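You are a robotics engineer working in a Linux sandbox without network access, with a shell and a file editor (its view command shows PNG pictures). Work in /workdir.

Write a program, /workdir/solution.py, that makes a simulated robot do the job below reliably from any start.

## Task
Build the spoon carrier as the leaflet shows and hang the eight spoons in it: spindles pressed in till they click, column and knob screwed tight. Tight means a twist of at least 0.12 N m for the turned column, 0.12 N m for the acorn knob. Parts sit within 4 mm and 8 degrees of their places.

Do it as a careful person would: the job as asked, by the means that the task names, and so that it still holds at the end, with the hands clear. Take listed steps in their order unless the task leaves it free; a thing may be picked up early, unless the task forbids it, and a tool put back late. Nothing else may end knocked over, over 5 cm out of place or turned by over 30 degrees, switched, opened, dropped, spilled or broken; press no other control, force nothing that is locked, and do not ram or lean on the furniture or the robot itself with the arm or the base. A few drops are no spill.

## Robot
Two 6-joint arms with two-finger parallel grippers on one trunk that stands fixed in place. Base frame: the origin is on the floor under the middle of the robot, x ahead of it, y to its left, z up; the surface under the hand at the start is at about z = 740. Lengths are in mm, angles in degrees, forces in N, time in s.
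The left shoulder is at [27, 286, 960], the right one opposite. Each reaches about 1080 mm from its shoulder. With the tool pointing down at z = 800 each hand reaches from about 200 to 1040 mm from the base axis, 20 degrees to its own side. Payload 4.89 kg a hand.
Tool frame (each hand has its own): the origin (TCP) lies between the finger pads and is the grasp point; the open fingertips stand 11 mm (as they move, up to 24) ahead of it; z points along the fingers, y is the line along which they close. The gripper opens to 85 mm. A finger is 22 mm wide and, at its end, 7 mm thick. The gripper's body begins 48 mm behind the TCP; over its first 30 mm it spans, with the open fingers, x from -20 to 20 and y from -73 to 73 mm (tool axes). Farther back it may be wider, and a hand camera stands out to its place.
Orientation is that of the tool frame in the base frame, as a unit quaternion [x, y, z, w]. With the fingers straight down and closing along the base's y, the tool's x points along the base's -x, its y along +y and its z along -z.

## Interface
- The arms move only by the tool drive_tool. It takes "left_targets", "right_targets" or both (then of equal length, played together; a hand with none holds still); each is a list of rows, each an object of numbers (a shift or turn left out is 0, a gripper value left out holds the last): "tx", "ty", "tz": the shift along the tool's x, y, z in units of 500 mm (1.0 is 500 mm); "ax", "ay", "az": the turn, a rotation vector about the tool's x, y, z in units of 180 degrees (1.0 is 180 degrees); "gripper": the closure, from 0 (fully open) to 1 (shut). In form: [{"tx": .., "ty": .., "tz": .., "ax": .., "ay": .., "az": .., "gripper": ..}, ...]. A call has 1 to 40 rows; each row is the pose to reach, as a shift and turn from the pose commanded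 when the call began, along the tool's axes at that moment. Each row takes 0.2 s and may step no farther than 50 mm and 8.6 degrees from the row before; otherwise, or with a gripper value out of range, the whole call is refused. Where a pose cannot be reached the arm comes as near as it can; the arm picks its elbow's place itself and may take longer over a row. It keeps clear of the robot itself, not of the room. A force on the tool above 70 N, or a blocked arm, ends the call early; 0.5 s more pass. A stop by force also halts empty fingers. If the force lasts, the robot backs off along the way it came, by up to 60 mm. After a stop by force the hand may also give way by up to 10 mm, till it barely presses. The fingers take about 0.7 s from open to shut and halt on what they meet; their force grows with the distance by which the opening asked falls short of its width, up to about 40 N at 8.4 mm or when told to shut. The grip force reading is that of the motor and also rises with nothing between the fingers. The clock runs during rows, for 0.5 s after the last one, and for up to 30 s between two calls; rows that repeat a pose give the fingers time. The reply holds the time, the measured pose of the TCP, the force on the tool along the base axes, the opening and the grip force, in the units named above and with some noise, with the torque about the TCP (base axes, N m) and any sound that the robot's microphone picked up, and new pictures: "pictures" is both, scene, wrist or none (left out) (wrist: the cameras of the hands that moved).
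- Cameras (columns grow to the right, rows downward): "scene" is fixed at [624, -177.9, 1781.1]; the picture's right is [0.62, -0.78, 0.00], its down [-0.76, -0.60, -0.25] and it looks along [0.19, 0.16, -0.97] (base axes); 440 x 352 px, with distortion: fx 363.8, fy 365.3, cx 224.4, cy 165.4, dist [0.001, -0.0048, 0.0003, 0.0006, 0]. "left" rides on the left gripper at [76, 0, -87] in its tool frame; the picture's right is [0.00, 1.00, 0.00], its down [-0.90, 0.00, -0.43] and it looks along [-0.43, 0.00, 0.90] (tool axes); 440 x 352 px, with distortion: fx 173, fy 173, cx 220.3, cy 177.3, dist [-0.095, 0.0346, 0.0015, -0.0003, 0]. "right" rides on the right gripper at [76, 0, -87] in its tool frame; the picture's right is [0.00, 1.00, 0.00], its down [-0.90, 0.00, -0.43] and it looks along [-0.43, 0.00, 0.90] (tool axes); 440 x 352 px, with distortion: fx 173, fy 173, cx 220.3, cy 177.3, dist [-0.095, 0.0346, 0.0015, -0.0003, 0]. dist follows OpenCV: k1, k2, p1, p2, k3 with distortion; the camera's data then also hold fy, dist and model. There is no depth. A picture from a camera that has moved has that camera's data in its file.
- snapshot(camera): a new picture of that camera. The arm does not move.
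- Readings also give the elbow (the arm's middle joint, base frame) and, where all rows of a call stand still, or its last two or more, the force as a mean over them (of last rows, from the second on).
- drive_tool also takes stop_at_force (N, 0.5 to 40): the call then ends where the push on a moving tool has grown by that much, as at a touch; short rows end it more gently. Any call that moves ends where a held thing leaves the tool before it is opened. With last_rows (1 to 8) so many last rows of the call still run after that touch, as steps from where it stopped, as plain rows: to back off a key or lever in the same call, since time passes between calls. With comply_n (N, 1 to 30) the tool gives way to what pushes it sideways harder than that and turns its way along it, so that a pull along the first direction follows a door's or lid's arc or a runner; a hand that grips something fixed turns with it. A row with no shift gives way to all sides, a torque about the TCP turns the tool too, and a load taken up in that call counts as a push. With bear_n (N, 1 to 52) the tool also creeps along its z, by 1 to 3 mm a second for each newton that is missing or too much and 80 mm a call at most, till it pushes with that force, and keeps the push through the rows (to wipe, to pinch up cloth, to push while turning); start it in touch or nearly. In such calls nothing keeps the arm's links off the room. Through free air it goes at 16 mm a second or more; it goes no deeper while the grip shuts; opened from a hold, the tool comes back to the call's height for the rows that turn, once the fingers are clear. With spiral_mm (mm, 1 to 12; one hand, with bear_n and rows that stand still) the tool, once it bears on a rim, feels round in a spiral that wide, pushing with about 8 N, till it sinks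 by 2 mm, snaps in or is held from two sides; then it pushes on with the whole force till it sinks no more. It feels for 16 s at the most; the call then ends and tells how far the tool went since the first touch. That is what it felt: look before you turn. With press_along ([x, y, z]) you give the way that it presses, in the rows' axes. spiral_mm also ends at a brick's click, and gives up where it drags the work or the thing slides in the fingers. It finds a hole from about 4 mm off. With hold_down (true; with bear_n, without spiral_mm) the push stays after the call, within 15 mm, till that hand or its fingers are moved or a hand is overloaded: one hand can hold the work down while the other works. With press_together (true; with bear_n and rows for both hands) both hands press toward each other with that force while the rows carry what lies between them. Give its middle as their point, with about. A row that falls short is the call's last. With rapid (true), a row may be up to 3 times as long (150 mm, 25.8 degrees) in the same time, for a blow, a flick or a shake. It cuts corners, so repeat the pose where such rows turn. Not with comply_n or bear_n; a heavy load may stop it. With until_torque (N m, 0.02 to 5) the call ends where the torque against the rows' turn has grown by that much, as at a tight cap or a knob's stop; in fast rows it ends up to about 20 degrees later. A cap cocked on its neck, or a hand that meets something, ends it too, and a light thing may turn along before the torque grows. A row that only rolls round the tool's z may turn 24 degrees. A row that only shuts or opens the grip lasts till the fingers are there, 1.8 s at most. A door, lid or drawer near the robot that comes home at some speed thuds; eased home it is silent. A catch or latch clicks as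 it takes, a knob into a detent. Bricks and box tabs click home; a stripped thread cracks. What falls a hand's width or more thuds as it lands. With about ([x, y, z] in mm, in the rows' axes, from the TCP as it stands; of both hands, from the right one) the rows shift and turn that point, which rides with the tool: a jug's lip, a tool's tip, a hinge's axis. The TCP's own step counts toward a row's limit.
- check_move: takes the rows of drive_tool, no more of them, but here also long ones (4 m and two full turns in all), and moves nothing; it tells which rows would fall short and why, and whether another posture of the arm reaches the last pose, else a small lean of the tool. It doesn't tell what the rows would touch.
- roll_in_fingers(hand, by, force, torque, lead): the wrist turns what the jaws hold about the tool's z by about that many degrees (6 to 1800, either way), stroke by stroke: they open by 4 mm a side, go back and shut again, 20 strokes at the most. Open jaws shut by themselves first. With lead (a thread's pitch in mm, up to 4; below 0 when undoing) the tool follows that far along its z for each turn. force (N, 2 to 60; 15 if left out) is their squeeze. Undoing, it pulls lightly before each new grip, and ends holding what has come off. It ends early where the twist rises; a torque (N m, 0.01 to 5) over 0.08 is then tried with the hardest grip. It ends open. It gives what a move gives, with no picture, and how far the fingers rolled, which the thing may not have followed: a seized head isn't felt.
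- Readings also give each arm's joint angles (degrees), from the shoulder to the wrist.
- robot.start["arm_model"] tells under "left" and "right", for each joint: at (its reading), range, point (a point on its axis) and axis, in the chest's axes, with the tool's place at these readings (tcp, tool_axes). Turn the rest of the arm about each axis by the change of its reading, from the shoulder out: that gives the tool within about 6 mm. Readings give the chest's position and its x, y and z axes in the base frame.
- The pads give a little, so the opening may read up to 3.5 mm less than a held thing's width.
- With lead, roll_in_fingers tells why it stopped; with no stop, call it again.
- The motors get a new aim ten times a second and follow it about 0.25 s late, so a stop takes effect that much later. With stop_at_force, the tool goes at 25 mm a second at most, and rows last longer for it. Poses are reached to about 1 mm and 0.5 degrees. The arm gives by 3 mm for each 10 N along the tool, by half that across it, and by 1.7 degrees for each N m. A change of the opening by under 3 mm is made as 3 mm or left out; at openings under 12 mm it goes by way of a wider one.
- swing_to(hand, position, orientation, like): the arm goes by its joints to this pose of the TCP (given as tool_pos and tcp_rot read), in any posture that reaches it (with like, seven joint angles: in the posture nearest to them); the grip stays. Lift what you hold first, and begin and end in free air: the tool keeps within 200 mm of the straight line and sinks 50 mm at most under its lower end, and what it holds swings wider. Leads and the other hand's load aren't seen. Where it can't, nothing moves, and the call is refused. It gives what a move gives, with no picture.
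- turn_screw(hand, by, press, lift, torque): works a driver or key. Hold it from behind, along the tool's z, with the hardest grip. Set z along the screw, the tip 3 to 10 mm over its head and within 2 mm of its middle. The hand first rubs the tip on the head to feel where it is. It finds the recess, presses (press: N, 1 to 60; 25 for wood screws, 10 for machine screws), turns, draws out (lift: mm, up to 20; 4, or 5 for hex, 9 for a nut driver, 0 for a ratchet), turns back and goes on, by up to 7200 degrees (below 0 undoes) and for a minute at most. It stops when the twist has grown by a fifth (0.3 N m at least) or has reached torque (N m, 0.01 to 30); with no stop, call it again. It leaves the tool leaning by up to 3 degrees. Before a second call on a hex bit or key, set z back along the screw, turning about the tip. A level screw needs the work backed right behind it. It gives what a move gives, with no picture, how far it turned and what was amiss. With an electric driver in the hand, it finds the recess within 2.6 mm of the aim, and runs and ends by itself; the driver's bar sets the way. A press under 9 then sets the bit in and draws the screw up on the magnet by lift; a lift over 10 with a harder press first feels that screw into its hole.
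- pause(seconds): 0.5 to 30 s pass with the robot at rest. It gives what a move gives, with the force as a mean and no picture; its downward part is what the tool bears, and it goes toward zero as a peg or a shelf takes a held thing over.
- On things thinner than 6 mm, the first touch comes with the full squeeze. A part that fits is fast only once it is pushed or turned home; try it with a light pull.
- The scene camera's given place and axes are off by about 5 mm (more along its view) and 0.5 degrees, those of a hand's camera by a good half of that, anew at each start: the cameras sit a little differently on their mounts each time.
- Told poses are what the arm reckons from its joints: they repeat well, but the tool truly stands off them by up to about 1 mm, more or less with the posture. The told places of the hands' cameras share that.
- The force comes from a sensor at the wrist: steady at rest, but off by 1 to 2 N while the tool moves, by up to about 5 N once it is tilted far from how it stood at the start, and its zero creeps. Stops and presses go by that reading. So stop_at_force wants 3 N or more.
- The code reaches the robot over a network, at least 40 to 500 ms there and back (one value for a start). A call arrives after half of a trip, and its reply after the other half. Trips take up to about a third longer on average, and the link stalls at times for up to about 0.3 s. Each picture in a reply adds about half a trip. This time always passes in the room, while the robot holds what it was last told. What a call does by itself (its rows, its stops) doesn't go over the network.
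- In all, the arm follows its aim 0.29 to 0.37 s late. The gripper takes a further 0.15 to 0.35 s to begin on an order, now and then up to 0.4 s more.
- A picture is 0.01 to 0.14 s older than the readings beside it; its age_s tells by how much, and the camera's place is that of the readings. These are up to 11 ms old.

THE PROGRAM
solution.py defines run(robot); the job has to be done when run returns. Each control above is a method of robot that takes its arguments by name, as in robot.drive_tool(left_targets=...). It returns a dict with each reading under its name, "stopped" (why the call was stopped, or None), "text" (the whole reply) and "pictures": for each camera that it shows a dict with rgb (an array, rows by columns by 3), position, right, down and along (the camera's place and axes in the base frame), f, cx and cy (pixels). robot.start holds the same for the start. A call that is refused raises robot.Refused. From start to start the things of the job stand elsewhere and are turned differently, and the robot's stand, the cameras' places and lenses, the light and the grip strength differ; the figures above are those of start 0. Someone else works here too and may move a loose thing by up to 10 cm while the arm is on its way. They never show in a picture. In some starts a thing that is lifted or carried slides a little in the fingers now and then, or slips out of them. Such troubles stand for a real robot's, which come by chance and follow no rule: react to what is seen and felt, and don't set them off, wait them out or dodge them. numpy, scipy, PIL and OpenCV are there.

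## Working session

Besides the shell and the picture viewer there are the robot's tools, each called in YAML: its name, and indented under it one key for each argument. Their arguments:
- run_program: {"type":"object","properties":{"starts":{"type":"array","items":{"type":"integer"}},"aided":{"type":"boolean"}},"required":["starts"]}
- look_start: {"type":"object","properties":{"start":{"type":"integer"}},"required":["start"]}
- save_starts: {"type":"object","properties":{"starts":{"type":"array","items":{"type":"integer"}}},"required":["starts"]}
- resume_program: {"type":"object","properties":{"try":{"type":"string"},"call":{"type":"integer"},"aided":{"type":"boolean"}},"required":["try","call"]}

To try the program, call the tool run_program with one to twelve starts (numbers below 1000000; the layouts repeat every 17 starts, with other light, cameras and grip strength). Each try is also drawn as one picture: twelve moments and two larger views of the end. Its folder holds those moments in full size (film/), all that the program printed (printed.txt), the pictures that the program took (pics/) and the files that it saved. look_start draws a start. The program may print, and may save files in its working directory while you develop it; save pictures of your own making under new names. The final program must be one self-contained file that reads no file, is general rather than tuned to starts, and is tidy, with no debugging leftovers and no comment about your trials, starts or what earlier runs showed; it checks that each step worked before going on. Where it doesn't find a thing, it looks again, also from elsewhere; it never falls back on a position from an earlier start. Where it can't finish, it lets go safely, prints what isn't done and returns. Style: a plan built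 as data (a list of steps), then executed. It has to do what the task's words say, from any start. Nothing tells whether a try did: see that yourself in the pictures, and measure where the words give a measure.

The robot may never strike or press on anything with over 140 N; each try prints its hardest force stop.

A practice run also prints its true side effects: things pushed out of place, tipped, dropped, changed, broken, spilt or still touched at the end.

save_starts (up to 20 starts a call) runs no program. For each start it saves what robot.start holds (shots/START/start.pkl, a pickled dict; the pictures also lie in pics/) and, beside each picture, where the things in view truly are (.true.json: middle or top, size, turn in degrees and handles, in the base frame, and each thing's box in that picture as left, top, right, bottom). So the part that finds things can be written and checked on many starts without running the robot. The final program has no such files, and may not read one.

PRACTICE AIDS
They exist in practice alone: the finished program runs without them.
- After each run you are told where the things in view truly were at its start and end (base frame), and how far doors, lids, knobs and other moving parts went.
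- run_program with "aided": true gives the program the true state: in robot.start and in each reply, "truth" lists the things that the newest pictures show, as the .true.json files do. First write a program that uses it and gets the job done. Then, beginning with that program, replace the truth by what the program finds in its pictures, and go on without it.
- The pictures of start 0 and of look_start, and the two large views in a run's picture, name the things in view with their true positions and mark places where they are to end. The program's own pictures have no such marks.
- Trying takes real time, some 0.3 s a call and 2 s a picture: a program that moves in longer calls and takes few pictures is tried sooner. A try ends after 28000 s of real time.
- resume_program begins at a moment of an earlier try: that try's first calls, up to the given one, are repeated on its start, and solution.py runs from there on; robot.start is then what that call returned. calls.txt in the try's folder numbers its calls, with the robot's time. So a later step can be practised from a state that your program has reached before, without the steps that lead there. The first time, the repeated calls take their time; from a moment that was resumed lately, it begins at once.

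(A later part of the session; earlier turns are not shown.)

```bash
cd /workdir; cat src/d_parts.py src/e_fit.py
```

```text
# ---------------------------------------------------------------- the things

@dataclass
class Layer:
    """What is seen of one material: the outline of convex pieces, or small spots."""
    material: str
    pieces: list = field(default_factory=list)
    spots: np.ndarray = None
    weight: float = 1.0


@dataclass
class Grasp:
    """The tool's pose in a part's frame, the width gripped and the opening to come with.

    Only a firm grasp will do for setting the part into the carrier.
    """
    pose: np.ndarray
    width: float
    opening: float
    cost: float = 0
    firm: bool = True


@dataclass(eq=False)
class Kind:
    """A sort of thing.

    solids: upright blocks that contain it (half length, half width, radius around them, bottom, top; x, y if not 0).
    slack: how far a fit may shift and turn it at rest; sure: the score from which it counts as seen.
    rests: its poses above a point of the table; period: the turn after which it looks the same (0: any).
    """
    name: str
    layers: list
    solids: list
    slack: tuple
    sure: float
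    rests: list = field(default_factory=lambda: [pose()])
    period: float = 0
    grasps: list = field(default_factory=list)

    def __post_init__(self):
        self.material = self.layers[0].material
        self.pieces = [piece for layer in self.layers for piece in layer.pieces]
        points = np.concatenate(self.pieces)
        self.points = points[np.unique((points // 11).astype(int), axis=0, return_index=True)[1]]
        self.length = points[:, 2].max()
        self.middle = shift(Z, self.length / 2)
        self.size = norm(points - at(self.middle)).max()
        self.slender = self.length > 2 * norm(points[:, :2]).max()
        self.turns = turn(Z, np.arange(0, 360, self.period or 15))


@dataclass(eq=False)
class Thing:
    """A thing where it was last known to be; one that stands in another moves with it."""
    kind: Kind
    local: np.ndarray
    holder: object = None
    lost: bool = False
    seen_by: set = field(default_factory=set)

    @property
    def pose(self):
        return self.local if self.holder is None else self.holder.pose @ self.local

    @property
    def middle(self):
        return at(self.pose @ self.kind.middle)

    @property
    def root(self):
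        return self.holder.root if isinstance(self.holder, Thing) else self

    def put(self, T, holder=None, lost=False):
        self.local, self.holder, self.lost = T if holder is None else inverse(holder.pose) @ T, holder, lost


@dataclass(eq=False)
class Seat:
    """A place for a part in a holder, or on the table if there is none.

    The part comes in from rise above it, can first touch at depth above it, and is in within play of it.
    Once let go, it slides on down by sink.
    """
    holder: Thing
    local: np.ndarray
    rise: float = 40
    depth: float = 8
    play: float = 20
    sink: float = 0

    @property
    def pose(self):
        return self.local if self.holder is None else self.holder.pose @ self.local

    @property
    def in_carrier(self):
        return self.holder is not None and self.holder.root.kind is FOOT


def distance(things, points, far):
    """From each point to the nearest of the things, up to far."""
    flat = points.reshape(-1, 3)
    out, far = np.full(len(flat), np.inf), np.broadcast_to(far, points.shape[:-1]).ravel()
    low = flat[:, 2] - far
    for thing in things:
        T = thing.pose
        near = np.flatnonzero(low < apply(T, thing.kind.points)[:, 2].max() + 10)
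        near = near[norm(flat[near] - thing.middle) < thing.kind.size + far[near]]
        if not len(near):
            continue
        local = (flat[near] - at(T)) @ T[:3, :3]
        for length, width, radius, bottom, top, *centre in thing.kind.solids:
            beside = (norm((np.abs(local[:, :2] - (centre or 0)) - (length, width)).clip(0)) - radius).clip(0)
            over = np.maximum(bottom - local[:, 2], local[:, 2] - top).clip(0)
            out[near] = np.minimum(out[near], np.hypot(beside, over))
    return np.minimum(out, far).reshape(points.shape[:-1])


def lathe(*profile, squash=1.0):
    """The convex pieces of a turned body from its (height, radius) pairs."""
    count = 4 * int(max(4, max(r for _, r in profile) / 6))
    return [np.concatenate([ring(r, s, count) for s, r in np.linspace(a, b, 2 + int(abs(b[0] - a[0]) / 12))])
            * [squash, 1, 1] for a, b in zip(profile, profile[1:])]


def slab(xs, ys, zs):
    """A box as one convex piece, with points along its edges."""
    limits = (xs, ys, zs)
    return [np.concatenate([corners(*[np.linspace(*r, 2 + int((r[1] - r[0]) / 10)) if i == k else r
                                      for i, r in enumerate(limits)]) for k in range(3)])]


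def moved(pieces, *poses):
    return [apply(T, piece) for T in poses for piece in pieces]


def circles(radii, height, start):
    return np.concatenate([ring(r, height, 8, start) for r in radii])


def lying(height, length):
    """The rest of a thing on its side, with its -x up."""
    return shift(Z, height) @ turn(Y, 90) @ shift(Z, -length / 2)


def grasp(tilt, height, width, ahead, aside=0, room=16, **more):
    """The part's axis, at height, passes through (aside, 0, ahead) of a tool that leans from it by tilt."""
    return Grasp(shift(Z, height) @ turn(Y, tilt) @ DOWN @ pose((-aside, 0, -ahead)), width, width + room, **more)


def side_grasps(height, width, depth, cost, firm=False):
    """Grasps of a lying part with fingers that reach only depth below its axis, if need be with their corners."""
    holds = []
    for tilt, sign in itertools.product((35, 46, 58, 72, 88, 108, 128, 145), (-1, 1)):
        sine, cosine = np.sin(np.radians(tilt)), np.cos(np.radians(tilt))
        aside = max(11 - (depth - min(0.6 * depth, 3) * sine) / abs(cosine), 0)
        ahead = fingertip(width) - (depth - (11 - aside) * abs(cosine)) / sine
        holds.append(grasp(tilt * sign, height, width, ahead, aside * np.sign(sign * cosine), room=10 + depth / 2,
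                           cost=cost + abs(tilt - 55) / 30 + aside / 4, firm=firm))
    return holds


def askew(holds, height, angle):
    """The same grasps of a lying part, turned either way about the vertical."""
    turns = shift(Z, height) @ turn(X, [-angle, angle]) @ shift(Z, -height)
    return [replace(hold, pose=T @ hold.pose, cost=hold.cost + 8) for hold in holds for T in turns]


def either_way(holds):
    """The grasps, and the same ones with the hand's camera on the other side."""
    return holds + [replace(hold, pose=hold.pose @ turn(Z, 180), cost=hold.cost + 4) for hold in holds]


def hub_grasps(*tilts):
    return [grasp(t, 12 + abs(t) / 33, 30, 23.7, -np.clip(t / 2, -9, 9), cost=abs(t - tilts[0]) / 15) for t in tilts]


FOOT = Kind(
    "foot",
    [Layer("walnut", lathe((7.5, 58.6), (12.5, 58.6)) + lathe((12.5, 20), (36, 20))),
     Layer("paper", lathe((36, 4), (52, 4)), weight=0.5)],
    solids=[(0, 0, 62, 0, 14), (0, 0, 20, 0, 36), (0, 0, 4, 0, 52)], slack=(4, 4, 0, 0, 0, 0), sure=0.27,
    grasps=[grasp(t, 29, 40, 12, -4 * np.sign(t), room=20, cost=abs(t) / 30) for t in (0, 15, 28, 40, -15, -28)])

COLUMN = Kind(
    "column",
    [Layer("walnut", lathe((0, 15), (9, 15), (15, 11), (22, 12.5), (31, 13.3), (40, 12.8), (52, 10.5), (62, 9.5),
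                           (66, 11), (68, 10), (76, 15), (79, 15), (79, 7), (141, 7), (141, 5.2), (162, 5.2))),
     Layer("paper", lathe((162, 4), (177, 4)), weight=0.2)],
    solids=[(0, 0, 15, 0, 79), (0, 0, 7, 79, 141), (0, 0, 5, 141, 177)], slack=(12, 4, 5, 0, 5, 4), sure=0.22,
    rests=[lying(15, 177), lying(28, 177)],
    grasps=[hold for height, width, cost in ((34, 27, 0), (102, 14, 1), (152, 10.5, 6), (170, 9, 8), (6, 30, 6))
            for depth in (12.5, 7.5)
            for hold in side_grasps(height, width, depth, cost + 0.5 * (12.5 - depth), firm=height == 34)])

SLOTTED = Kind(
    "slotted wheel",
    [Layer("walnut", lathe((0, 82.5), (10, 82.5)) + lathe((10, 15), (22, 15))),
     Layer("brass", spots=circles((60, 68, 76), 10.5, 22.5))],
    solids=[(0, 0, 83, 0, 10), (0, 0, 15, 0, 22)], slack=(4, 4, 0, 0, 0, 7), sure=0.33, period=45,
    grasps=hub_grasps(33, 27, 42, 0))

SMALL = Kind(
    "small wheel",
    [Layer("walnut", lathe((0, 52), (10, 52)) + lathe((10, 15), (22, 15))),
     Layer("brass", spots=circles((28, 44), 10.5, 0))],
    solids=[(0, 0, 52, 0, 10), (0, 0, 15, 0, 22)], slack=(4, 4, 0, 0, 0, 7), sure=0.33, period=45,
    grasps=hub_grasps(0, 14, 28, -14))

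SPINDLE = Kind(
    "spindle",
    [Layer("boxwood", lathe((0, 4.5), (10, 4.5), (10, 6.5), (14, 5.5), (24, 7), (38, 4.5), (44, 6.5), (48, 4.5),
                            (52, 6.2), (58, 6.2), (61, 5), (61, 3.1), (66, 3.1), (69, 1.5)))],
    solids=[(0, 0, 6.5, 0, 61), (0, 0, 3, 61, 69)], slack=(4, 3, 0, 0, 0, 7), sure=0.21, rests=[lying(7, 69)],
    grasps=[grasp(t, 52, 12.5, 12.5, room=10, cost=abs(t) / 20) for t in (0, -10, 10, -20, 20, -30)]
    + side_grasps(50, 12.5, 5.5, 1) + side_grasps(24, 14, 5.5, 2) + side_grasps(10, 13, 5.5, 5)
    + [Grasp(shift(Z, 34.5) @ turn(X, 90) @ pose((aside, 0, 4.5 - fingertip(68))), 68, 80, 10 + abs(aside) / 3, False)
       for aside in (0, -7, 7)])

KNOB = Kind(
    "knob",
    [Layer("boxwood", lathe((0, 12), (4, 12), (4, 8.5), (6, 8.5), (12.5, 13.5), (21.5, 13.5), (30, 8.8), (34, 2),
                            (38, 2)))],
    solids=[(0, 0, 13.6, 0, 29), (0, 0, 6, 29, 38)], slack=(4, 4, 0, 0, 0, 15), sure=0.22,
    rests=[pose(), lying(13.3, 38)],
    grasps=[grasp(t, 17, 27, 15, cost=abs(t) / 15) for t in (0, 15, -15)]
    + side_grasps(17, 27, 11.5, 0) + side_grasps(17, 27, 7, 3) + askew(side_grasps(17, 27, 8, 3), 17, 20))

BOWL = np.concatenate([ring(r, 0, 20)[:, [2, 0, 1]] * (1, 16.2, 21.8) + (8.2 * np.sqrt(1 - r * r) - 5.7, 0, 108.7)
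                       for r in (1, 0.85, 0.55)])

# The hollow faces the spoon's -x. Fingers slide off the bowl's back, so they take the bowl only from that side.
SPOON = Kind(
    "spoon",
    [Layer("boxwood", slab((-2.3, 2.3), (-6.3, 6.3), (1, 86)) + slab((-2.3, 2.3), (-10.5, 10.5), (86, 90)) + [BOWL])],
    solids=[(0, 4, 2.4, 0, 86), (0, 12, 4.1, 86, 130, -1.7, 0)], slack=(5, 3, 0, 0, 0, 4), sure=0.24, period=360,
    rests=[lying(2.5, 130), shift(Z, 4.3) @ turn(Y, -1.5) @ lying(0, 130) @ turn(Z, 180)],
    grasps=either_way([grasp(t, 108, 31, 12, 2, room=13, cost=abs(t + 5) / 20) for t in (-5, 6, -14, -22, -30, -38)]
                      + [replace(hold, pose=shift(X, -4.5) @ hold.pose)
                         for hold in side_grasps(109, 31, 6, 2, firm=True) if hold.pose[0, 2] > 0]
                      + side_grasps(20, 12.5, 2, 3) + side_grasps(66, 12.5, 2, 3)))

BLOCK = Kind(
    "spindle block", [Layer("pine", slab((-120, 120), (-41.5, 41.5), (0, 15.5)))],
    solids=[(120, 42, 0, 0, 16), (0, 0, 5, 0, 28, -80, 0)], slack=(4, 4, 0, 0, 0, 3), sure=0.22, period=180)

RACK = Kind(
    "spoon rack", [Layer("cherry", slab((-48.4, 48.4), (-120.2, 120.2), (0, 109)))],
    solids=[(49, 121, 0, 0, 109)], slack=(4, 4, 0, 0, 0, 3), sure=0.17, period=180)

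LEAFLET = Kind(
    "leaflet",
    [Layer("paper", slab((0, 3), (-210, 210), (0, 40)), weight=0.3),
     Layer("paper", slab((0, 3), (-210, 210), (0, 300)))],
    solids=[(4, 212, 0, 0, 310)], slack=(5, 35, 0, 0, 0, 2), sure=0.2, rests=[turn(Y, 30)], period=180)

DISCS = (FOOT, SLOTTED, SMALL)
EIGHTHS = np.arange(8) * 45.0

# For each part: its holder in the carrier, its seats there, and their rise, depth and play.
ASSEMBLY = {
    COLUMN: (FOOT, [shift(Z, 41)], 32, 11, 4),
    SLOTTED: (FOOT, [shift(Z, 114.5)], 120, 98, 14),
    SPINDLE: (SLOTTED, pose(ring(41.5, 0, 8, 22.5)), 86, 10, 4.5),
    SMALL: (SLOTTED, [shift(Z, 61)], 60, 37, 4),
    KNOB: (FOOT, [shift(Z, 207)], 28, 6, 3),
    SPOON: (SLOTTED, turn(Z, EIGHTHS) @ pose((-70.5, 0, -76)), 106, 86, 15),
}

# The same for the parts that come standing in a holder; a spoon's hollow faces its -x.
SUPPLY = {
    SPINDLE: (BLOCK, pose(corners([-15, 23, 61, 99], [-21, 21], [7])), 82, 9, 4),
    SPOON: (RACK, pose(corners([-28, 28], [-84, -28, 28, 84], [24])), 108, 85, 15),
}


# ---------------------------------------------------------------- finding and measuring

def in_sight(view, points, others):
    """Which of the points none of the other things hides."""
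    rays = points[:, None] + unit(view.eye - points)[:, None] * np.arange(4, 130, 5)[:, None]
    return distance(others, rays, 1).min(1) > 0


def fit(layers, start, views, spread, about, others=()):
    """Moves a model till its outlines and studs lie on the pictures; returns its pose and a score.

    spread holds the uncertainty of the three shifts and three turns in the frame about.
    """
    spread = np.array(spread, float)
    free = spread > 0
    mean, cover = np.zeros(free.sum()), np.eye(free.sum())

    def poses(guesses):
        full = np.zeros((len(guesses), 6))
        full[:, free] = guesses * spread[free]
        return about @ pose(full[:, :3]) @ spin(full[:, 3:]) @ inverse(about) @ start

    for sigma, reach in ((2.2, 2.4), (1.2, 1.5), (0.7, 1.1)):
        now, probes = poses(mean[None])[0], []
        for view, layer in itertools.product(views, layers):
            if layer.pieces:
                points, offsets, normals = view.outline(moved(layer.pieces, now))
            else:
                points, offsets, normals = apply(now, layer.spots), np.zeros((len(layer.spots), 2)), None
            if not len(points):
                continue
            seen = (lookup(view.open, (view.project(points) + offsets)[None])[0] > 0.9) & in_sight(view, points, others)
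            if seen.sum() >= 4:
                probes.append((view, blur(view.maps[layer.material], sigma if layer.pieces else sigma - 0.6),
                               apply(inverse(now), points[seen]), offsets[seen],
                               None if normals is None else normals[seen] * reach, layer.weight * seen.mean()))
        if not probes:
            return start, 0.0
        evidence = sum(probe[-1] for probe in probes)

        def score(guesses):
            total, candidates = 0, poses(guesses)
            for view, image, points, offsets, across, weight in probes:
                uv = view.project(apply(candidates, points)) + offsets
                value = lookup(image, uv) if across is None else lookup(image, uv - across) - lookup(image, uv + across)
                total = total + weight * value.mean(1)
            return total / evidence

        for _ in range(6):
            guesses = RANDOM.multivariate_normal(mean, cover, 50 * len(mean))
            best = guesses[np.argsort(0.004 * dot(guesses, guesses) - score(guesses))[:6 * len(mean)]]
            cover = 0.3 * cover + 0.7 * (best - mean).T @ (best - mean) / len(best)
            mean = best.mean(0)
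        cover = 2 * cover + 0.002 * np.eye(len(mean))
    return poses(mean[None])[0], float(score(mean[None])[0]) * min(1, evidence / (0.4 * min(len(views), 4)))


def upright(T):
    return slant(T[..., :3, 2]) < 45


def fit_level(kind, start, views, others):
    """Fits a thing that rests on a level surface."""
    level = pose(at(start @ kind.middle)) @ turn(Z, bearing(start[:3, 1]) - 90)
    return fit(kind.layers, start, views, kind.slack, level, others)


def fit_freely(kind, start, views, others):
    """Fits a thing that may lie or lean in any way."""
    spread = (3, 3, 7, 5, 5, 20 * bool(kind.period)) if kind.slender else (8, 8, 12, 8, 8, 7 * bool(kind.period))
    return fit(kind.layers, start, views, spread, start @ kind.middle, others)


def level_map(views, material, raster):
    """How much each point of a raster looks like a material, over all views that show it."""
    total = weight = 0
    for view in views:
        uv = view.project(raster)
        share = lookup(view.open, uv) * unit(view.eye - raster)[..., 2] ** 6
        total, weight = total + share * lookup(view.maps[material], uv), weight + share
    return (total / (weight + 0.02)).astype(np.float32)


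def template(pieces, half, cell, rim):
    """Weights that compare a body, seen from above, with a rim around it."""
    inside = np.zeros((2 * half + 1,) * 2, np.uint8)
    for piece in pieces:
        hull = cv2.convexHull(((piece[:, 1::-1] / cell + half) * 16).round().astype(np.int32))
        cv2.fillConvexPoly(inside, hull, 1, shift=4)
    depth, away = (cv2.distanceTransform(mask, cv2.DIST_L2, 3) * cell for mask in (inside, 1 - inside))
    band, border = (depth > 0) & (depth < 4 * rim), (away > 0) & (away < rim)
    return (band / band.sum() - border / border.sum()).astype(np.float32)


def search(kind, views, others, area, rests, family=()):
    """The likeliest pose of a thing that rests within an area of the table, and its score."""
    cell, rim = (2.0, 7) if kind.material == "boxwood" else (3.0, 9)
    distinct = ({"walnut", "boxwood"}, {"walnut", "pine"})
    alike = [thing for thing in others if {kind.material, thing.kind.material} not in distinct]
    bare = [view.without(alike) for view in views]
    guesses = []
    for rest in rests:
        pieces = moved(kind.layers[0].pieces, rest)
        half = int((norm(np.concatenate(pieces)[:, :2]).max() + rim) / cell) + 2
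        level = 0 if kind is LEAFLET else pieces[0][:, 2].max() if upright(rest) else at(rest)[2]
        raster = plane(np.add(area, np.multiply([-1, 1, -1, 1], half * cell)), TABLE + level, cell)
        image = level_map(bare, kind.material, raster)
        period = kind.period if upright(rest) else 360
        yaws = np.zeros(1) if period < 90 else np.arange(-period / 2, period / 2, max(3, 200 / half))
        scores = np.array([cv2.matchTemplate(image, template(moved(pieces, turn(Z, yaw)), half, cell, rim),
                                             cv2.TM_CCORR) for yaw in yaws])
        nudges = turn(Z, [-15, 0, 15]) if period == 45 else shift(X, [-20, 0, 20]) if kind is COLUMN else [pose()]
        for _ in range(4):
            k, i, j = np.unravel_index(scores.argmax(), scores.shape)
            place = pose(raster[i + half, j + half] - level * Z) @ turn(Z, yaws[k])
            guesses += [(scores[k, i, j], place @ nudge @ rest) for nudge in nudges]
            similar = np.abs(wrap(yaws - yaws[k], max(period, 90))) < 40
            scores[similar, max(i - 10, 0):i + 11, max(j - 10, 0):j + 11] = -1
    best = max(score for score, _ in guesses)
    fits = [fit_level(kind, T, views, [*others, *family]) + (score,)
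            for score, T in guesses if score >= min(best, 0.6 * best)]
    return max(fits, key=lambda f: f[1] + f[2] / 2)[:2]


def rods(kind, views, area):
    """Guesses for a slender thing in any pose: straight runs in space that show its material in all views."""
    cell = 3.0 if area[3] - area[2] < 400 else 5.0
    space = np.array([plane(area, TABLE + height, cell) for height in np.arange(3, 210, cell)])
    total, weight = 0, 0.7
    for view in views:
        width = int(45 * view.picture["f"] / (view.eye[2] - TABLE)) | 1
        narrow = cv2.morphologyEx(blur(view.maps[kind.material].clip(0), 1), cv2.MORPH_TOPHAT, np.ones((width, width)))
        uv = view.project(space)
        total, weight = total + lookup(narrow * view.open, uv), weight + lookup(view.open, uv)
    volume = total / weight
    middles = space.reshape(-1, 3)[np.argsort(volume, None)[-2400::4]]
    heading, lean = grid(np.arange(0, 360, 7.5), np.arange(0, 91, 10))
    frames = turn(Z, heading) @ turn(Y, lean)
    along = np.linspace(-0.45, 0.45, 9)[:, None] * kind.length * frames[:, None, :3, 2]
    cells = ((middles[:, None, None] + along - space[0, 0, 0]) / cell)[..., [2, 0, 1]]
    scores = map_coordinates(volume, np.moveaxis(cells, -1, 0), order=0).mean(-1)
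    guesses = []
    for _ in range(3):
        i, k = np.unravel_index(scores.argmax(), scores.shape)
        rolls = (0, 60, 120) if kind.period else (0,)
        guesses += [pose(middles[i]) @ frames[k] @ turn(Y, end) @ turn(Z, roll) @ inverse(kind.middle)
                    for end in (0, 180) for roll in rolls]
        scores[norm(middles - middles[i]) < kind.length / 6] = -1
    return guesses


def filled(kind, T, views, others):
    """The share of a thing's axis that shows its material."""
    axis = apply(T, np.outer(np.linspace(0.06, 0.88, 12) * kind.length, Z))
    shown = seen = 0
    for view in views:
        uv = view.project(axis)[None]
        visible = in_sight(view, axis, others) * lookup(view.open, uv)[0]
        shown += visible @ (lookup(blur(view.maps[kind.material], 0.8), uv)[0] / 0.2).clip(0, 1)
        seen += visible.sum()
    return shown / max(seen, 12)


def front_edge(views, things):
    """A frame on the table's front edge, its x pointing onto the table."""
    cell = 4.0
    raster = plane((500, 760, -500, 500), TABLE, cell)
    step = np.diff(blur(level_map([view.without(things) for view in views], "table", raster), 1.5), axis=0)
    xs, slopes = grid(np.arange(540, 720, 2.0), np.linspace(-0.2, 0.2, 41))
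    rows = (xs[:, None] + slopes[:, None] * raster[0, :, 1] - raster[0, 0, 0]) / cell - 0.5
    best = lookup(step, np.stack(np.broadcast_arrays(np.arange(step.shape[1]), rows), -1)).sum(1).argmax()
    return pose((xs[best], 0, TABLE)) @ turn(Z, -np.degrees(np.arctan(slopes[best])))
```

```bash
cd /workdir; cat src/f_plan.py src/g_arm.py
```

```text
# ---------------------------------------------------------------- planning

BACK_OFF = 45.0
REGRASP = 3.0


class World:
    """What is known of the table: its things, its front edge and where the carrier is to stand."""

    def __init__(self):
        self.things, self.front, self.site = [], None, None

    def all(self, kind):
        return [thing for thing in self.things if thing.kind is kind]

    def one(self, kind):
        return self.all(kind)[0]

    def mounted(self, kind):
        return [thing for thing in self.all(kind) if thing.holder is self.one(ASSEMBLY[kind][0])]

    def carrier(self):
        """The part by which the carrier is best seen from above."""
        return self.one(SLOTTED if self.mounted(SLOTTED) else FOOT)

    def update(self, thing, T):
        """Takes over a measured pose; the foot follows the wheel that stands over it."""
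        if thing.holder is not None:
            thing.holder.put(pose((at(T) - at(thing.pose)) * (1, 1, 0)) @ thing.holder.pose)
        if upright(T) and upright(thing.pose):
            period = thing.kind.period or 1
            T = T @ turn(Z, period * round(bearing((inverse(T) @ thing.pose)[:3, 0]) / period))
        thing.put(T, thing.holder, thing.lost)

    def seats(self, table, kind):
        """The empty seats for a kind of part, out of ASSEMBLY or SUPPLY."""
        holder, places, *lengths = table[kind]
        taken = [at(part.local) for part in self.all(kind) if part.holder is self.one(holder)]
        return [Seat(self.one(holder), local, *lengths) for local in places
                if all(norm(place - at(local)) > 12 for place in taken)]

    def without(self, *things):
        return [thing for thing in self.things if thing not in things]

    def inland(self, points):
        """How far each point lies behind the table's front edge."""
        return (points - at(self.front)) @ self.front[:3, 0]

    def room(self, tools, links, gap, but=(), load=None, far=30.0):
        """For each tool pose: the room between arm and things, and that over the table."""
        spheres = hand_spheres(gap)
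        if load is not None:
            points = apply(load.local, load.kind.points)
            spheres, but = np.r_[spheres, np.c_[points, np.full(len(points), 2)]], (*but, load)
        centres = np.concatenate([apply(tools, spheres[:, :3]), links], -2)
        radii = np.r_[spheres[:, 3], np.full(links.shape[-2], LINK_RADIUS)]
        room = distance(self.without(*but), centres, radii + far) - radii
        return room.min(-1), (centres[..., 2] - radii).min(-1) - TABLE

    def price(self, hand, tools, gap, but=(), load=None, wanted=10.0):
        """The cost of each series of tool poses; endless where one is out of reach or touches something."""
        stand = posture(hand, tools)
        cost = np.full(len(tools), np.inf)
        able = stand.possible.all(1) & (np.ptp(stand.roll, axis=1) < 90)
        if able.any():
            room, height = (a.min(1) for a in self.room(tools[able], stand.links[able], gap, but, load, wanted))
            ease = stand.strain[able].max(1) + np.abs(stand.roll[able, 0]) / 300
            cost[able] = np.where((room > 0.8) & (height > 0.3), ease + 5 * (1 - room / wanted) ** 2, np.inf)
        return cost

    def route(self, hand, start, goal, gap, load=None):
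        """Rows of tool poses that lead from start to goal through free air, with a load kept over the table."""
        ends = np.array([start, goal])
        stand = posture(hand, ends)
        if not stand.possible[1]:
            raise Trouble("a pose is out of reach")
        at_ends = np.minimum(*self.room(ends, stand.links, gap, load=load))
        for margin, count, inland in ((24, 0, 70), (24, 160, 70), (14, 240, 40), (6, 500, 15), (4, 700, -200)):
            ways = [detour(hand, start, goal) for _ in range(count)] or [ends]
            for way in sorted(ways, key=lambda way: travelled(way).sum()):
                if not posture(hand, way[1:]).possible.all():
                    continue
                if load is not None and self.inland(at(way)).min() < min(*self.inland(at(ends)), inland):
                    continue
                legs = [between(hand, a, b, 7, 2.4) for a, b in zip(way, way[1:])]
                poses = np.concatenate([[start], *legs])
                gone = np.r_[0, travelled(poses).cumsum()]
                stand = posture(hand, poses)
                if not stand.possible[gone > 20].all() or np.abs(np.diff(stand.roll)).max() > 30:
                    continue
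                room = np.minimum(*self.room(poses, stand.links, gap, load=load))
                need = np.minimum(at_ends[0] + 0.15 * gone, at_ends[1] + 0.15 * (gone[-1] - gone))
                if (room > np.minimum(need - 1.5, margin)).all():
                    return thin(poses, room, np.cumsum([len(leg) for leg in legs]))
        raise Trouble("no free way was found")


def travelled(poses):
    """The length of each step between poses, a degree counting as 2 mm."""
    steps = inverse(poses[:-1]) @ poses[1:]
    return np.hypot(norm(at(steps)), 2 * norm(rotation_vector(steps)))


def detour(hand, start, goal):
    """A random way over one or two waypoints that lie higher or nearer to the robot."""
    shares = RANDOM.uniform(0, 1, 1) if RANDOM.random() < 0.3 else (RANDOM.uniform(-0.3, 0.4, 2) + (0, 0.9)).clip(0, 1)
    turned = np.sort(np.where(RANDOM.random(len(shares)) < 0.6, shares, RANDOM.random(len(shares))))
    points, top = between(hand, start, goal, shares=turned), RANDOM.uniform(800, 1130)
    for point, share in zip(points, shares):
        place = at(start) + share * (at(goal) - at(start))
        home = unit((shoulder(hand) - place) * (1, 1, 0))
        pull, stray, lean = RANDOM.random(3) < (0.4, 0.3, 0.3)
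        place += pull * RANDOM.uniform(0, 160) * home + stray * RANDOM.normal(0, 70, 3)
        place[2] = max(place[2], top + RANDOM.normal(0, 20))
        point[:] = pose(place, (turn(np.cross(Z, home), lean * RANDOM.uniform(0, 30)) @ point)[:3, :3])
    return np.array([start, *points, goal])


def thin(poses, room, stops):
    """Picks rows out of a fine path: shorter ones where there is little room, and a rest at each corner."""
    steps = inverse(poses[:-1]) @ poses[1:]
    shares = np.maximum(norm(at(steps)) / 43, norm(rotation_vector(steps)) / 7.6) / np.clip(room[1:] / 28, 0.35, 1)
    rows, filled = [], 0
    for i, share in enumerate(shares):
        if filled + share > 1 and filled:
            rows, filled = rows + [poses[i]], 0
        filled += share
        if i + 1 in stops:
            rows, filled = rows + [poses[i + 1]] * 2, 0
    return np.array(rows)


@dataclass
class Move:
    """One part brought to one seat: take and give are its turns about its own axis at the two ends."""
    hand: str
    part: Thing
    grasp: Grasp
    take: np.ndarray
    seat: Seat
    give: np.ndarray


def seat_of(part):
    """The place that a part is in now, as a seat."""
    in_hole = part.kind in SUPPLY and abs(part.pose[2, 2]) > 0.5
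    return Seat(part.holder, part.local, *SUPPLY[part.kind][2:] if in_hole else ())


def handling(world, kind, seats, but, grasps=None, hands=HANDS):
    """Costs and best turns, by hand, grasp and seat, of taking a part from a seat or setting it there."""
    grasps = grasps or kind.grasps
    parts = (np.array([seat.pose for seat in seats])[:, None] @ kind.turns).reshape(-1, 1, 4, 4)
    rises = np.repeat([seat.rise for seat in seats], len(kind.turns))
    exacting = np.repeat([seat.in_carrier for seat in seats], len(kind.turns))
    costs = np.full((len(hands), len(grasps), len(parts)), np.inf)
    for (i, hand), (j, hold) in itertools.product(enumerate(hands), enumerate(grasps)):
        tools = parts @ hold.pose
        able = np.flatnonzero((slant(-tools[:, 0, :3, 2]) < 95) & (np.abs(tools[:, 0, 2, 1]) < 0.6)
                              & (hold.firm | ~exacting))
        for gap in (hold.opening, hold.width):
            if len(able):
                poses = (tools[able] @ shift(Z, np.linspace(0, -BACK_OFF, 4)) if gap == hold.opening
                         else shift(Z, np.outer(rises[able], (0, 0.3, 0.65, 1))) @ tools[able])
                cost = world.price(hand, poses, gap, but)
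                costs[i, j, able] = cost if gap == hold.opening else np.maximum(cost, costs[i, j, able])
                able = able[np.isfinite(cost)]
        costs[i, j] += hold.cost / 2
    costs = costs.reshape(len(hands), len(grasps), len(seats), len(kind.turns))
    return costs.min(-1), costs.argmin(-1)


def free_spots(world, part, rest, count=30):
    """Seats on the bare table, near the carrier, for a part that rests in a given way."""
    x, y, yaw = grid(np.arange(670, 900, 25), np.arange(-500, 501, 25), [0] if upright(rest) else EIGHTHS)
    places = pose(np.stack([x, y, np.full(len(x), TABLE)], -1)) @ turn(Z, yaw) @ rest
    points = apply(places, part.kind.points)
    room = distance(world.without(part), points, 80).min(1)
    room = np.minimum(room, norm((points - world.site)[..., :2]).min(1) - 105)
    inland = world.inland(points).min(1)
    free = (room > 22) & (inland > 40)
    cost = (50 - room).clip(0) / 10 + (160 - inland).clip(0) / 50 + norm(at(places) - world.site) / 150
    cost += RANDOM.uniform(0, 2, len(cost))
    return [Seat(None, places[i]) for i in np.argsort(cost) if free[i]][:count]


def resting_places(world, part):
    """Seats where a part can wait: empty ones in the holder that it came in, and spots of the table."""
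    seats = world.seats(SUPPLY, part.kind) if part.kind in SUPPLY else []
    if part.kind is SPOON:
        sink = 40 * (part.pose[2, 0] > 0.5)  # One that lies on its face is held by the handle and goes in half way.
        seats = [Seat(seat.holder, shift(Z, sink) @ seat.local @ turn(Z, angle), seat.rise - sink, seat.depth - sink,
                      seat.play, sink) for seat in seats for angle in (0, 180)]
    return seats + [seat for rest in part.kind.rests for seat in free_spots(world, part, rest)]


def plan_move(world, parts, seats, hand_in_use):
    """The next move that brings one of the parts to one of the seats, by way of resting places if need be."""
    kind, hands = parts[0].kind, list(HANDS)
    if not seats:
        raise Trouble(f"there is no free place for the {kind.name}")
    takes, take_turns = (np.concatenate(a, -1) for a in zip(*[handling(world, kind, [seat_of(p)], [p]) for p in parts]))
    takes += np.not_equal(hands, hand_in_use)[:, None, None]
    gives, give_turns = handling(world, kind, seats, parts if len(parts) == 1 else ())
    costs = takes[..., None] + gives[..., None, :]
    pairs = costs.min((0, 1))

    def remoteness(pair):
        hand = hands[costs[:, :, pair[0], pair[1]].min(1).argmin()]
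        return norm(at(seats[pair[1]].pose) - shoulder(hand))

    matched = [pair for pair in zip(*linear_sum_assignment(pairs.clip(0, 30) ** 2)) if pairs[pair] < np.inf]
    p, s = max(matched, key=remoteness) if matched else (takes.min((0, 1)).argmin(), 0)
    direct = costs[..., p, s]
    rests = resting_places(world, parts[p]) if direct.min() > 12 else []
    if rests:
        waits, wait_turns = handling(world, kind, rests, [parts[p]])
        finish = gives.min(-1, keepdims=True)
        for _ in range(3):
            onward = (waits + finish).min((0, 1)) + REGRASP
            finish = np.minimum(finish, (waits + onward).min(-1, keepdims=True))
        indirect = takes[..., p, None] + waits + onward
        if indirect.min() < direct.min():
            h, g, r = np.unravel_index(indirect.argmin(), indirect.shape)
            return Move(hands[h], parts[p], kind.grasps[g], kind.turns[take_turns[h, g, p]],
                        rests[r], kind.turns[wait_turns[h, g, r]])
    if not matched:
        return None
    h, g = np.unravel_index(direct.argmin(), direct.shape)
    return Move(hands[h], parts[p], kind.grasps[g], kind.turns[take_turns[h, g, p]],
                seats[s], kind.turns[give_turns[h, g, s]])


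def plan_drag(world, part):
    """A hand, its pose with the shut fingertips on a lying part, and a pull that brings the part into the open."""
    others, points = world.without(part), apply(part.pose, part.kind.points)
    aside, length = grid(np.arange(0, 360, 22.5), (40, 80, 140))
    pulls = length[:, None] * turn(Z, bearing(part.pose[:3, 2]) + aside)[:, :3, 0]
    swept = points + pulls[:, None, None] * np.linspace(0, 1, 11)[:, None, None]
    caught = (distance(others, swept + 2 * Z, 1) == 0).mean(-1)
    ends = swept[:, -1]
    openness = np.min([distance(others, ends + height * Z, 110).mean(1) for height in (50, 105)], 0)
    takes = handling(world, part.kind, [Seat(None, T) for T in pose(pulls) @ part.pose], [part])[0].min((0, 1))
    merit = openness / 12 - takes.clip(0, 20) / 2 - (length + ends[..., 0].max(1).clip(900)) / 50
    rolls_away = np.abs(np.sin(np.radians(aside))) * (not part.kind.period)
    merit += RANDOM.uniform(0, 1, len(pulls)) - 8 * rolls_away
    merit -= 30 * (caught.max(1) - caught[:, 0]) + (60 - world.inland(ends).min(1)).clip(0) / 3
    share, around, lean, roll = grid((0.15, 0.5, 0.8), np.arange(0, 360, 22.5), (0, 22, 42, 58), (0, 90, 180, 270))
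    spots = apply(part.pose, np.outer(share * part.kind.length, Z))
    spots[:, 2] = [points[norm((points - spot)[:, :2]) < 14, 2].max(initial=spot[2]) for spot in spots]
    edge = np.outer(np.where(roll % 180, 7, 11) * (lean > 0), X) + fingertip(0) * Z
    tools = pose(spots) @ turn(Z, around) @ turn(Y, lean) @ DOWN @ pose(edge * (1, 1, -1)) @ turn(Z, roll)
    options = []
    for hand in HANDS:
        cost = world.price(hand, tools[:, None] @ shift(Z, np.linspace(0, -BACK_OFF, 4)), 0, [part])
        cost += lean / 30 + np.abs(share - 0.5) * 2
        for i in np.argsort(cost)[:min(40, np.isfinite(cost).sum())]:
            ways = pose(pulls[:, None] * np.linspace(0.2, 1, 5)[:, None]) @ tools[i]
            total = cost[i] + world.price(hand, ways, 0, [part]) / 2 - merit
            options.append((total.min(), hand, tools[i], pulls[total.argmin()]))
    if not any(np.isfinite(option[0]) for option in options):
        raise Trouble(f"no hand gets at the {part.kind.name}")
    return min(options, key=lambda option: option[0])[1:]


def in_the_way(world, places):
    """For each loose part: whether it lies too near to a carrier at each of the places."""
    needed = {COLUMN: 80, SLOTTED: 72, SMALL: 78, KNOB: 112}
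    outlines = {part: apply(part.pose, part.kind.points) for part in world.things if part.kind in needed}
    return {part: norm((points - places[..., None, :])[..., :2]).min(-1) < needed[part.kind]
            for part, points in outlines.items()}


def choose_site(world):
    """A place for the carrier that both hands reach, clear of the holders and of as many parts as can be."""
    foot = world.one(FOOT)
    places = np.r_[[at(foot.pose)], corners(np.arange(660, 830, 8), np.arange(-240, 241, 8), [TABLE])]
    reach = np.max([norm((places - shoulder(hand))[:, :2]) for hand in HANDS], 0)
    cost = ((reach - 770).clip(0) / 32) ** 2 + 1.0 * (np.arange(len(places)) > 0)
    cost += ((88 - world.inland(places)).clip(0) / 8) ** 2
    for kind, wanted in ((RACK, 165), (BLOCK, 150), (LEAFLET, 220)):
        cost += ((wanted - distance(world.all(kind), places + 5 * Z, wanted)) / 25) ** 2
    return places[(cost + 1.5 * sum(in_the_way(world, places).values())).argmin()]


def viewpoint(world, hand, now, thing, earlier=(), load=None):
    """A tool pose from which the hand's camera sees a thing well, and from another side than before."""
    target = thing.middle
    near = 150 + 0.55 * min(thing.kind.size, 130)
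    around, lean, heading, far = grid(EIGHTHS, (6, 18, 30, 42), EIGHTHS, (near, near + 45, near + 100))
    rays = pose(target) @ turn(Z, around) @ turn(Y, lean) @ turn(Z, heading - around) @ DOWN @ shift(Z, -far)
    tools = rays @ turn(Y, 9) @ pose(-CAMERA)
    gaps = (85, 45, 0) if load is None else (30,)
    cost = np.max([world.price(hand, tools[:, None], gap, load=load, wanted=28) for gap in gaps], 0)
    cost += lean / 20 + (far - near) / 60
    sight = target + (at(rays) - target)[:, None] * np.linspace(0.05, 0.7, 14)[:, None]
    others = [other for other in world.without(load) if other.root is not thing.root]
    cost += 5 * (1 - distance(others, sight, 25).min(1) / 25)
    for view in earlier:
        cost += 0.2 * (30 - np.degrees(np.arccos((rays[:, :3, 2] @ unit(target - view.eye)).clip(-1, 1)))).clip(0)
    cost += norm(at(tools) - at(now)) / 400 + norm(rotation_vector(inverse(now) @ tools)) / 100
    if not np.isfinite(cost.min()):
        raise Trouble(f"the {hand} hand can't get a look at the {thing.kind.name}")
    return tools[cost.argmin()]


# ---------------------------------------------------------------- moving

YIELD = 0.35  # How far the arm gives for each newton.


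class Arm:
    """One arm with its gripper and camera."""

    def __init__(self, robot, name, world):
        self.robot, self.name, self.world = robot, name, world
        self.reply, self.sounds = robot.start, ""
        self.trim, self.table_colour, self.overviews = np.zeros(6), np.full(3, 130.0), []
        self.home = pose((430, 520 * HANDS[name], 1060)) @ DOWN

    def reading(self, name):
        return np.array(self.reply[f"{self.name}_{name}"], float)

    @property
    def pose(self):
        return pose(self.reading("tool_pos"), Rotation.from_quat(self.reading("tcp_rot")).as_matrix())

    @property
    def gap(self):
        return float(self.reading("finger_gap"))

    @property
    def held(self):
        return next((thing for thing in self.world.things if thing.holder is self), None)

    @property
    def clicked(self):
        return "snap" in self.sounds or "click" in self.sounds

    def call(self, control, **arguments):
        """Runs a control and returns why it was stopped, if it was."""
        part = self.held
        try:
            self.reply = getattr(self.robot, control)(**arguments)
        except self.robot.Refused as refusal:
            raise Trouble(f"{control} was refused: {refusal}") from None
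        self.sounds += str(self.reply.get("heard") or "")
        if part is not None and (self.gap < 3 or "left the tool" in (self.reply["stopped"] or "")):
            part.put(shift(Z, TABLE - apply(part.pose, part.kind.points)[:, 2].min()) @ part.pose, lost=True)
            raise Trouble(f"the {part.kind.name} slipped out of the fingers")
        return self.reply["stopped"]

    def drive(self, poses, gap=None, **options):
        for first in range(0, len(poses), 21):
            steps = inverse(self.pose) @ np.array(poses[first:first + 21])
            rows = [dict(zip(("tx", "ty", "tz", "ax", "ay", "az"), map(float, row)))
                    for row in np.c_[at(steps) / 500, rotation_vector(steps) / 180]]
            if gap is not None:
                rows = [dict(row, gripper=1 - gap / 85) for row in rows]
            stopped = self.call("drive_tool", **{f"{self.name}_targets": rows}, **options)
            if stopped:
                return stopped

    def arrive(self, poses, gap=None):
        stopped = self.drive(poses, gap)
        if not stopped and norm(at(self.pose) - at(poses[-1])) > 3:
            stopped = self.drive(between(self.name, self.pose, poses[-1], 20, 6))
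        if norm(at(self.pose) - at(poses[-1])) > 6:
            raise Trouble(f"the {self.name} arm didn't arrive: {stopped}")

    def line(self, goal, stride=25):
        self.arrive([*between(self.name, self.pose, goal, stride, 6), goal])

    def travel(self, goal, gap=None):
        """Goes through free air; the fingers narrow on the way, but widen only at its end."""
        widen = gap is not None and gap > self.gap + 2
        on_the_way = None if widen else gap
        rows = self.world.route(self.name, self.pose, goal, self.gap if on_the_way is None else gap, self.held)
        self.arrive(rows, on_the_way)
        if widen:
            self.grip(gap)

    def feel(self, poses, force):
        """Follows poses until something is touched; tells whether that happened."""
        return bool(self.drive(poses, stop_at_force=force))

    def lower(self, way, force=4):
        """Goes straight down till something is touched, by that way at the most."""
        return self.feel(shift(Z, -np.r_[np.arange(0, way, 3), way, way]) @ self.pose, force)

    def bear(self, force, rows, **options):
        """Pushes down with a force and eases off again."""
        if not self.drive([self.pose] * rows, bear_n=force, press_along=(-self.pose[2, :3]).tolist(), **options):
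            self.drive([shift(Z, YIELD * force) @ self.pose] * 2)

    def grip(self, gap):
        self.drive([self.pose], gap)

    def back_off(self):
        self.line(self.pose @ shift(Z, -BACK_OFF), 16)

    def look(self):
        picture = self.robot.snapshot(camera=self.name)["pictures"][self.name]
        return View(picture, self.pose, self.gap, self.trim, self.table_colour)

    def calibrated(self, views):
        """The same views with this camera's colour and mounting, which its first overviews tell."""
        def renewed(views):
            return [View(view.picture, view.tool, view.gap, self.trim, self.table_colour) for view in views]

        if not self.trim.any():
            self.overviews += views
            self.table_colour = table_colour(np.concatenate([view.colours for view in self.overviews]))
            self.trim = calibrate(renewed(self.overviews))
        return renewed(views)


class Cell:
    """Both arms and what they know; one arm works while the other waits at its home."""

    def __init__(self, robot):
        self.world = World()
        self.arms = {name: Arm(robot, name, self.world) for name in HANDS}
        self.arm = self.arms["left"]

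    def use(self, hand):
        for arm in self.arms.values():
            if arm.name != hand and norm(at(arm.pose) - at(arm.home)) > 20:
                arm.travel(arm.home)
        self.arm = self.arms.get(hand, self.arm)
        return self.arm

    def use_nearest(self, thing):
        if self.arm.held is not None:
            return self.arm
        return self.use(min(HANDS, key=lambda h: norm(thing.middle - shoulder(h)) - 60 * (h == self.arm.name)))
```

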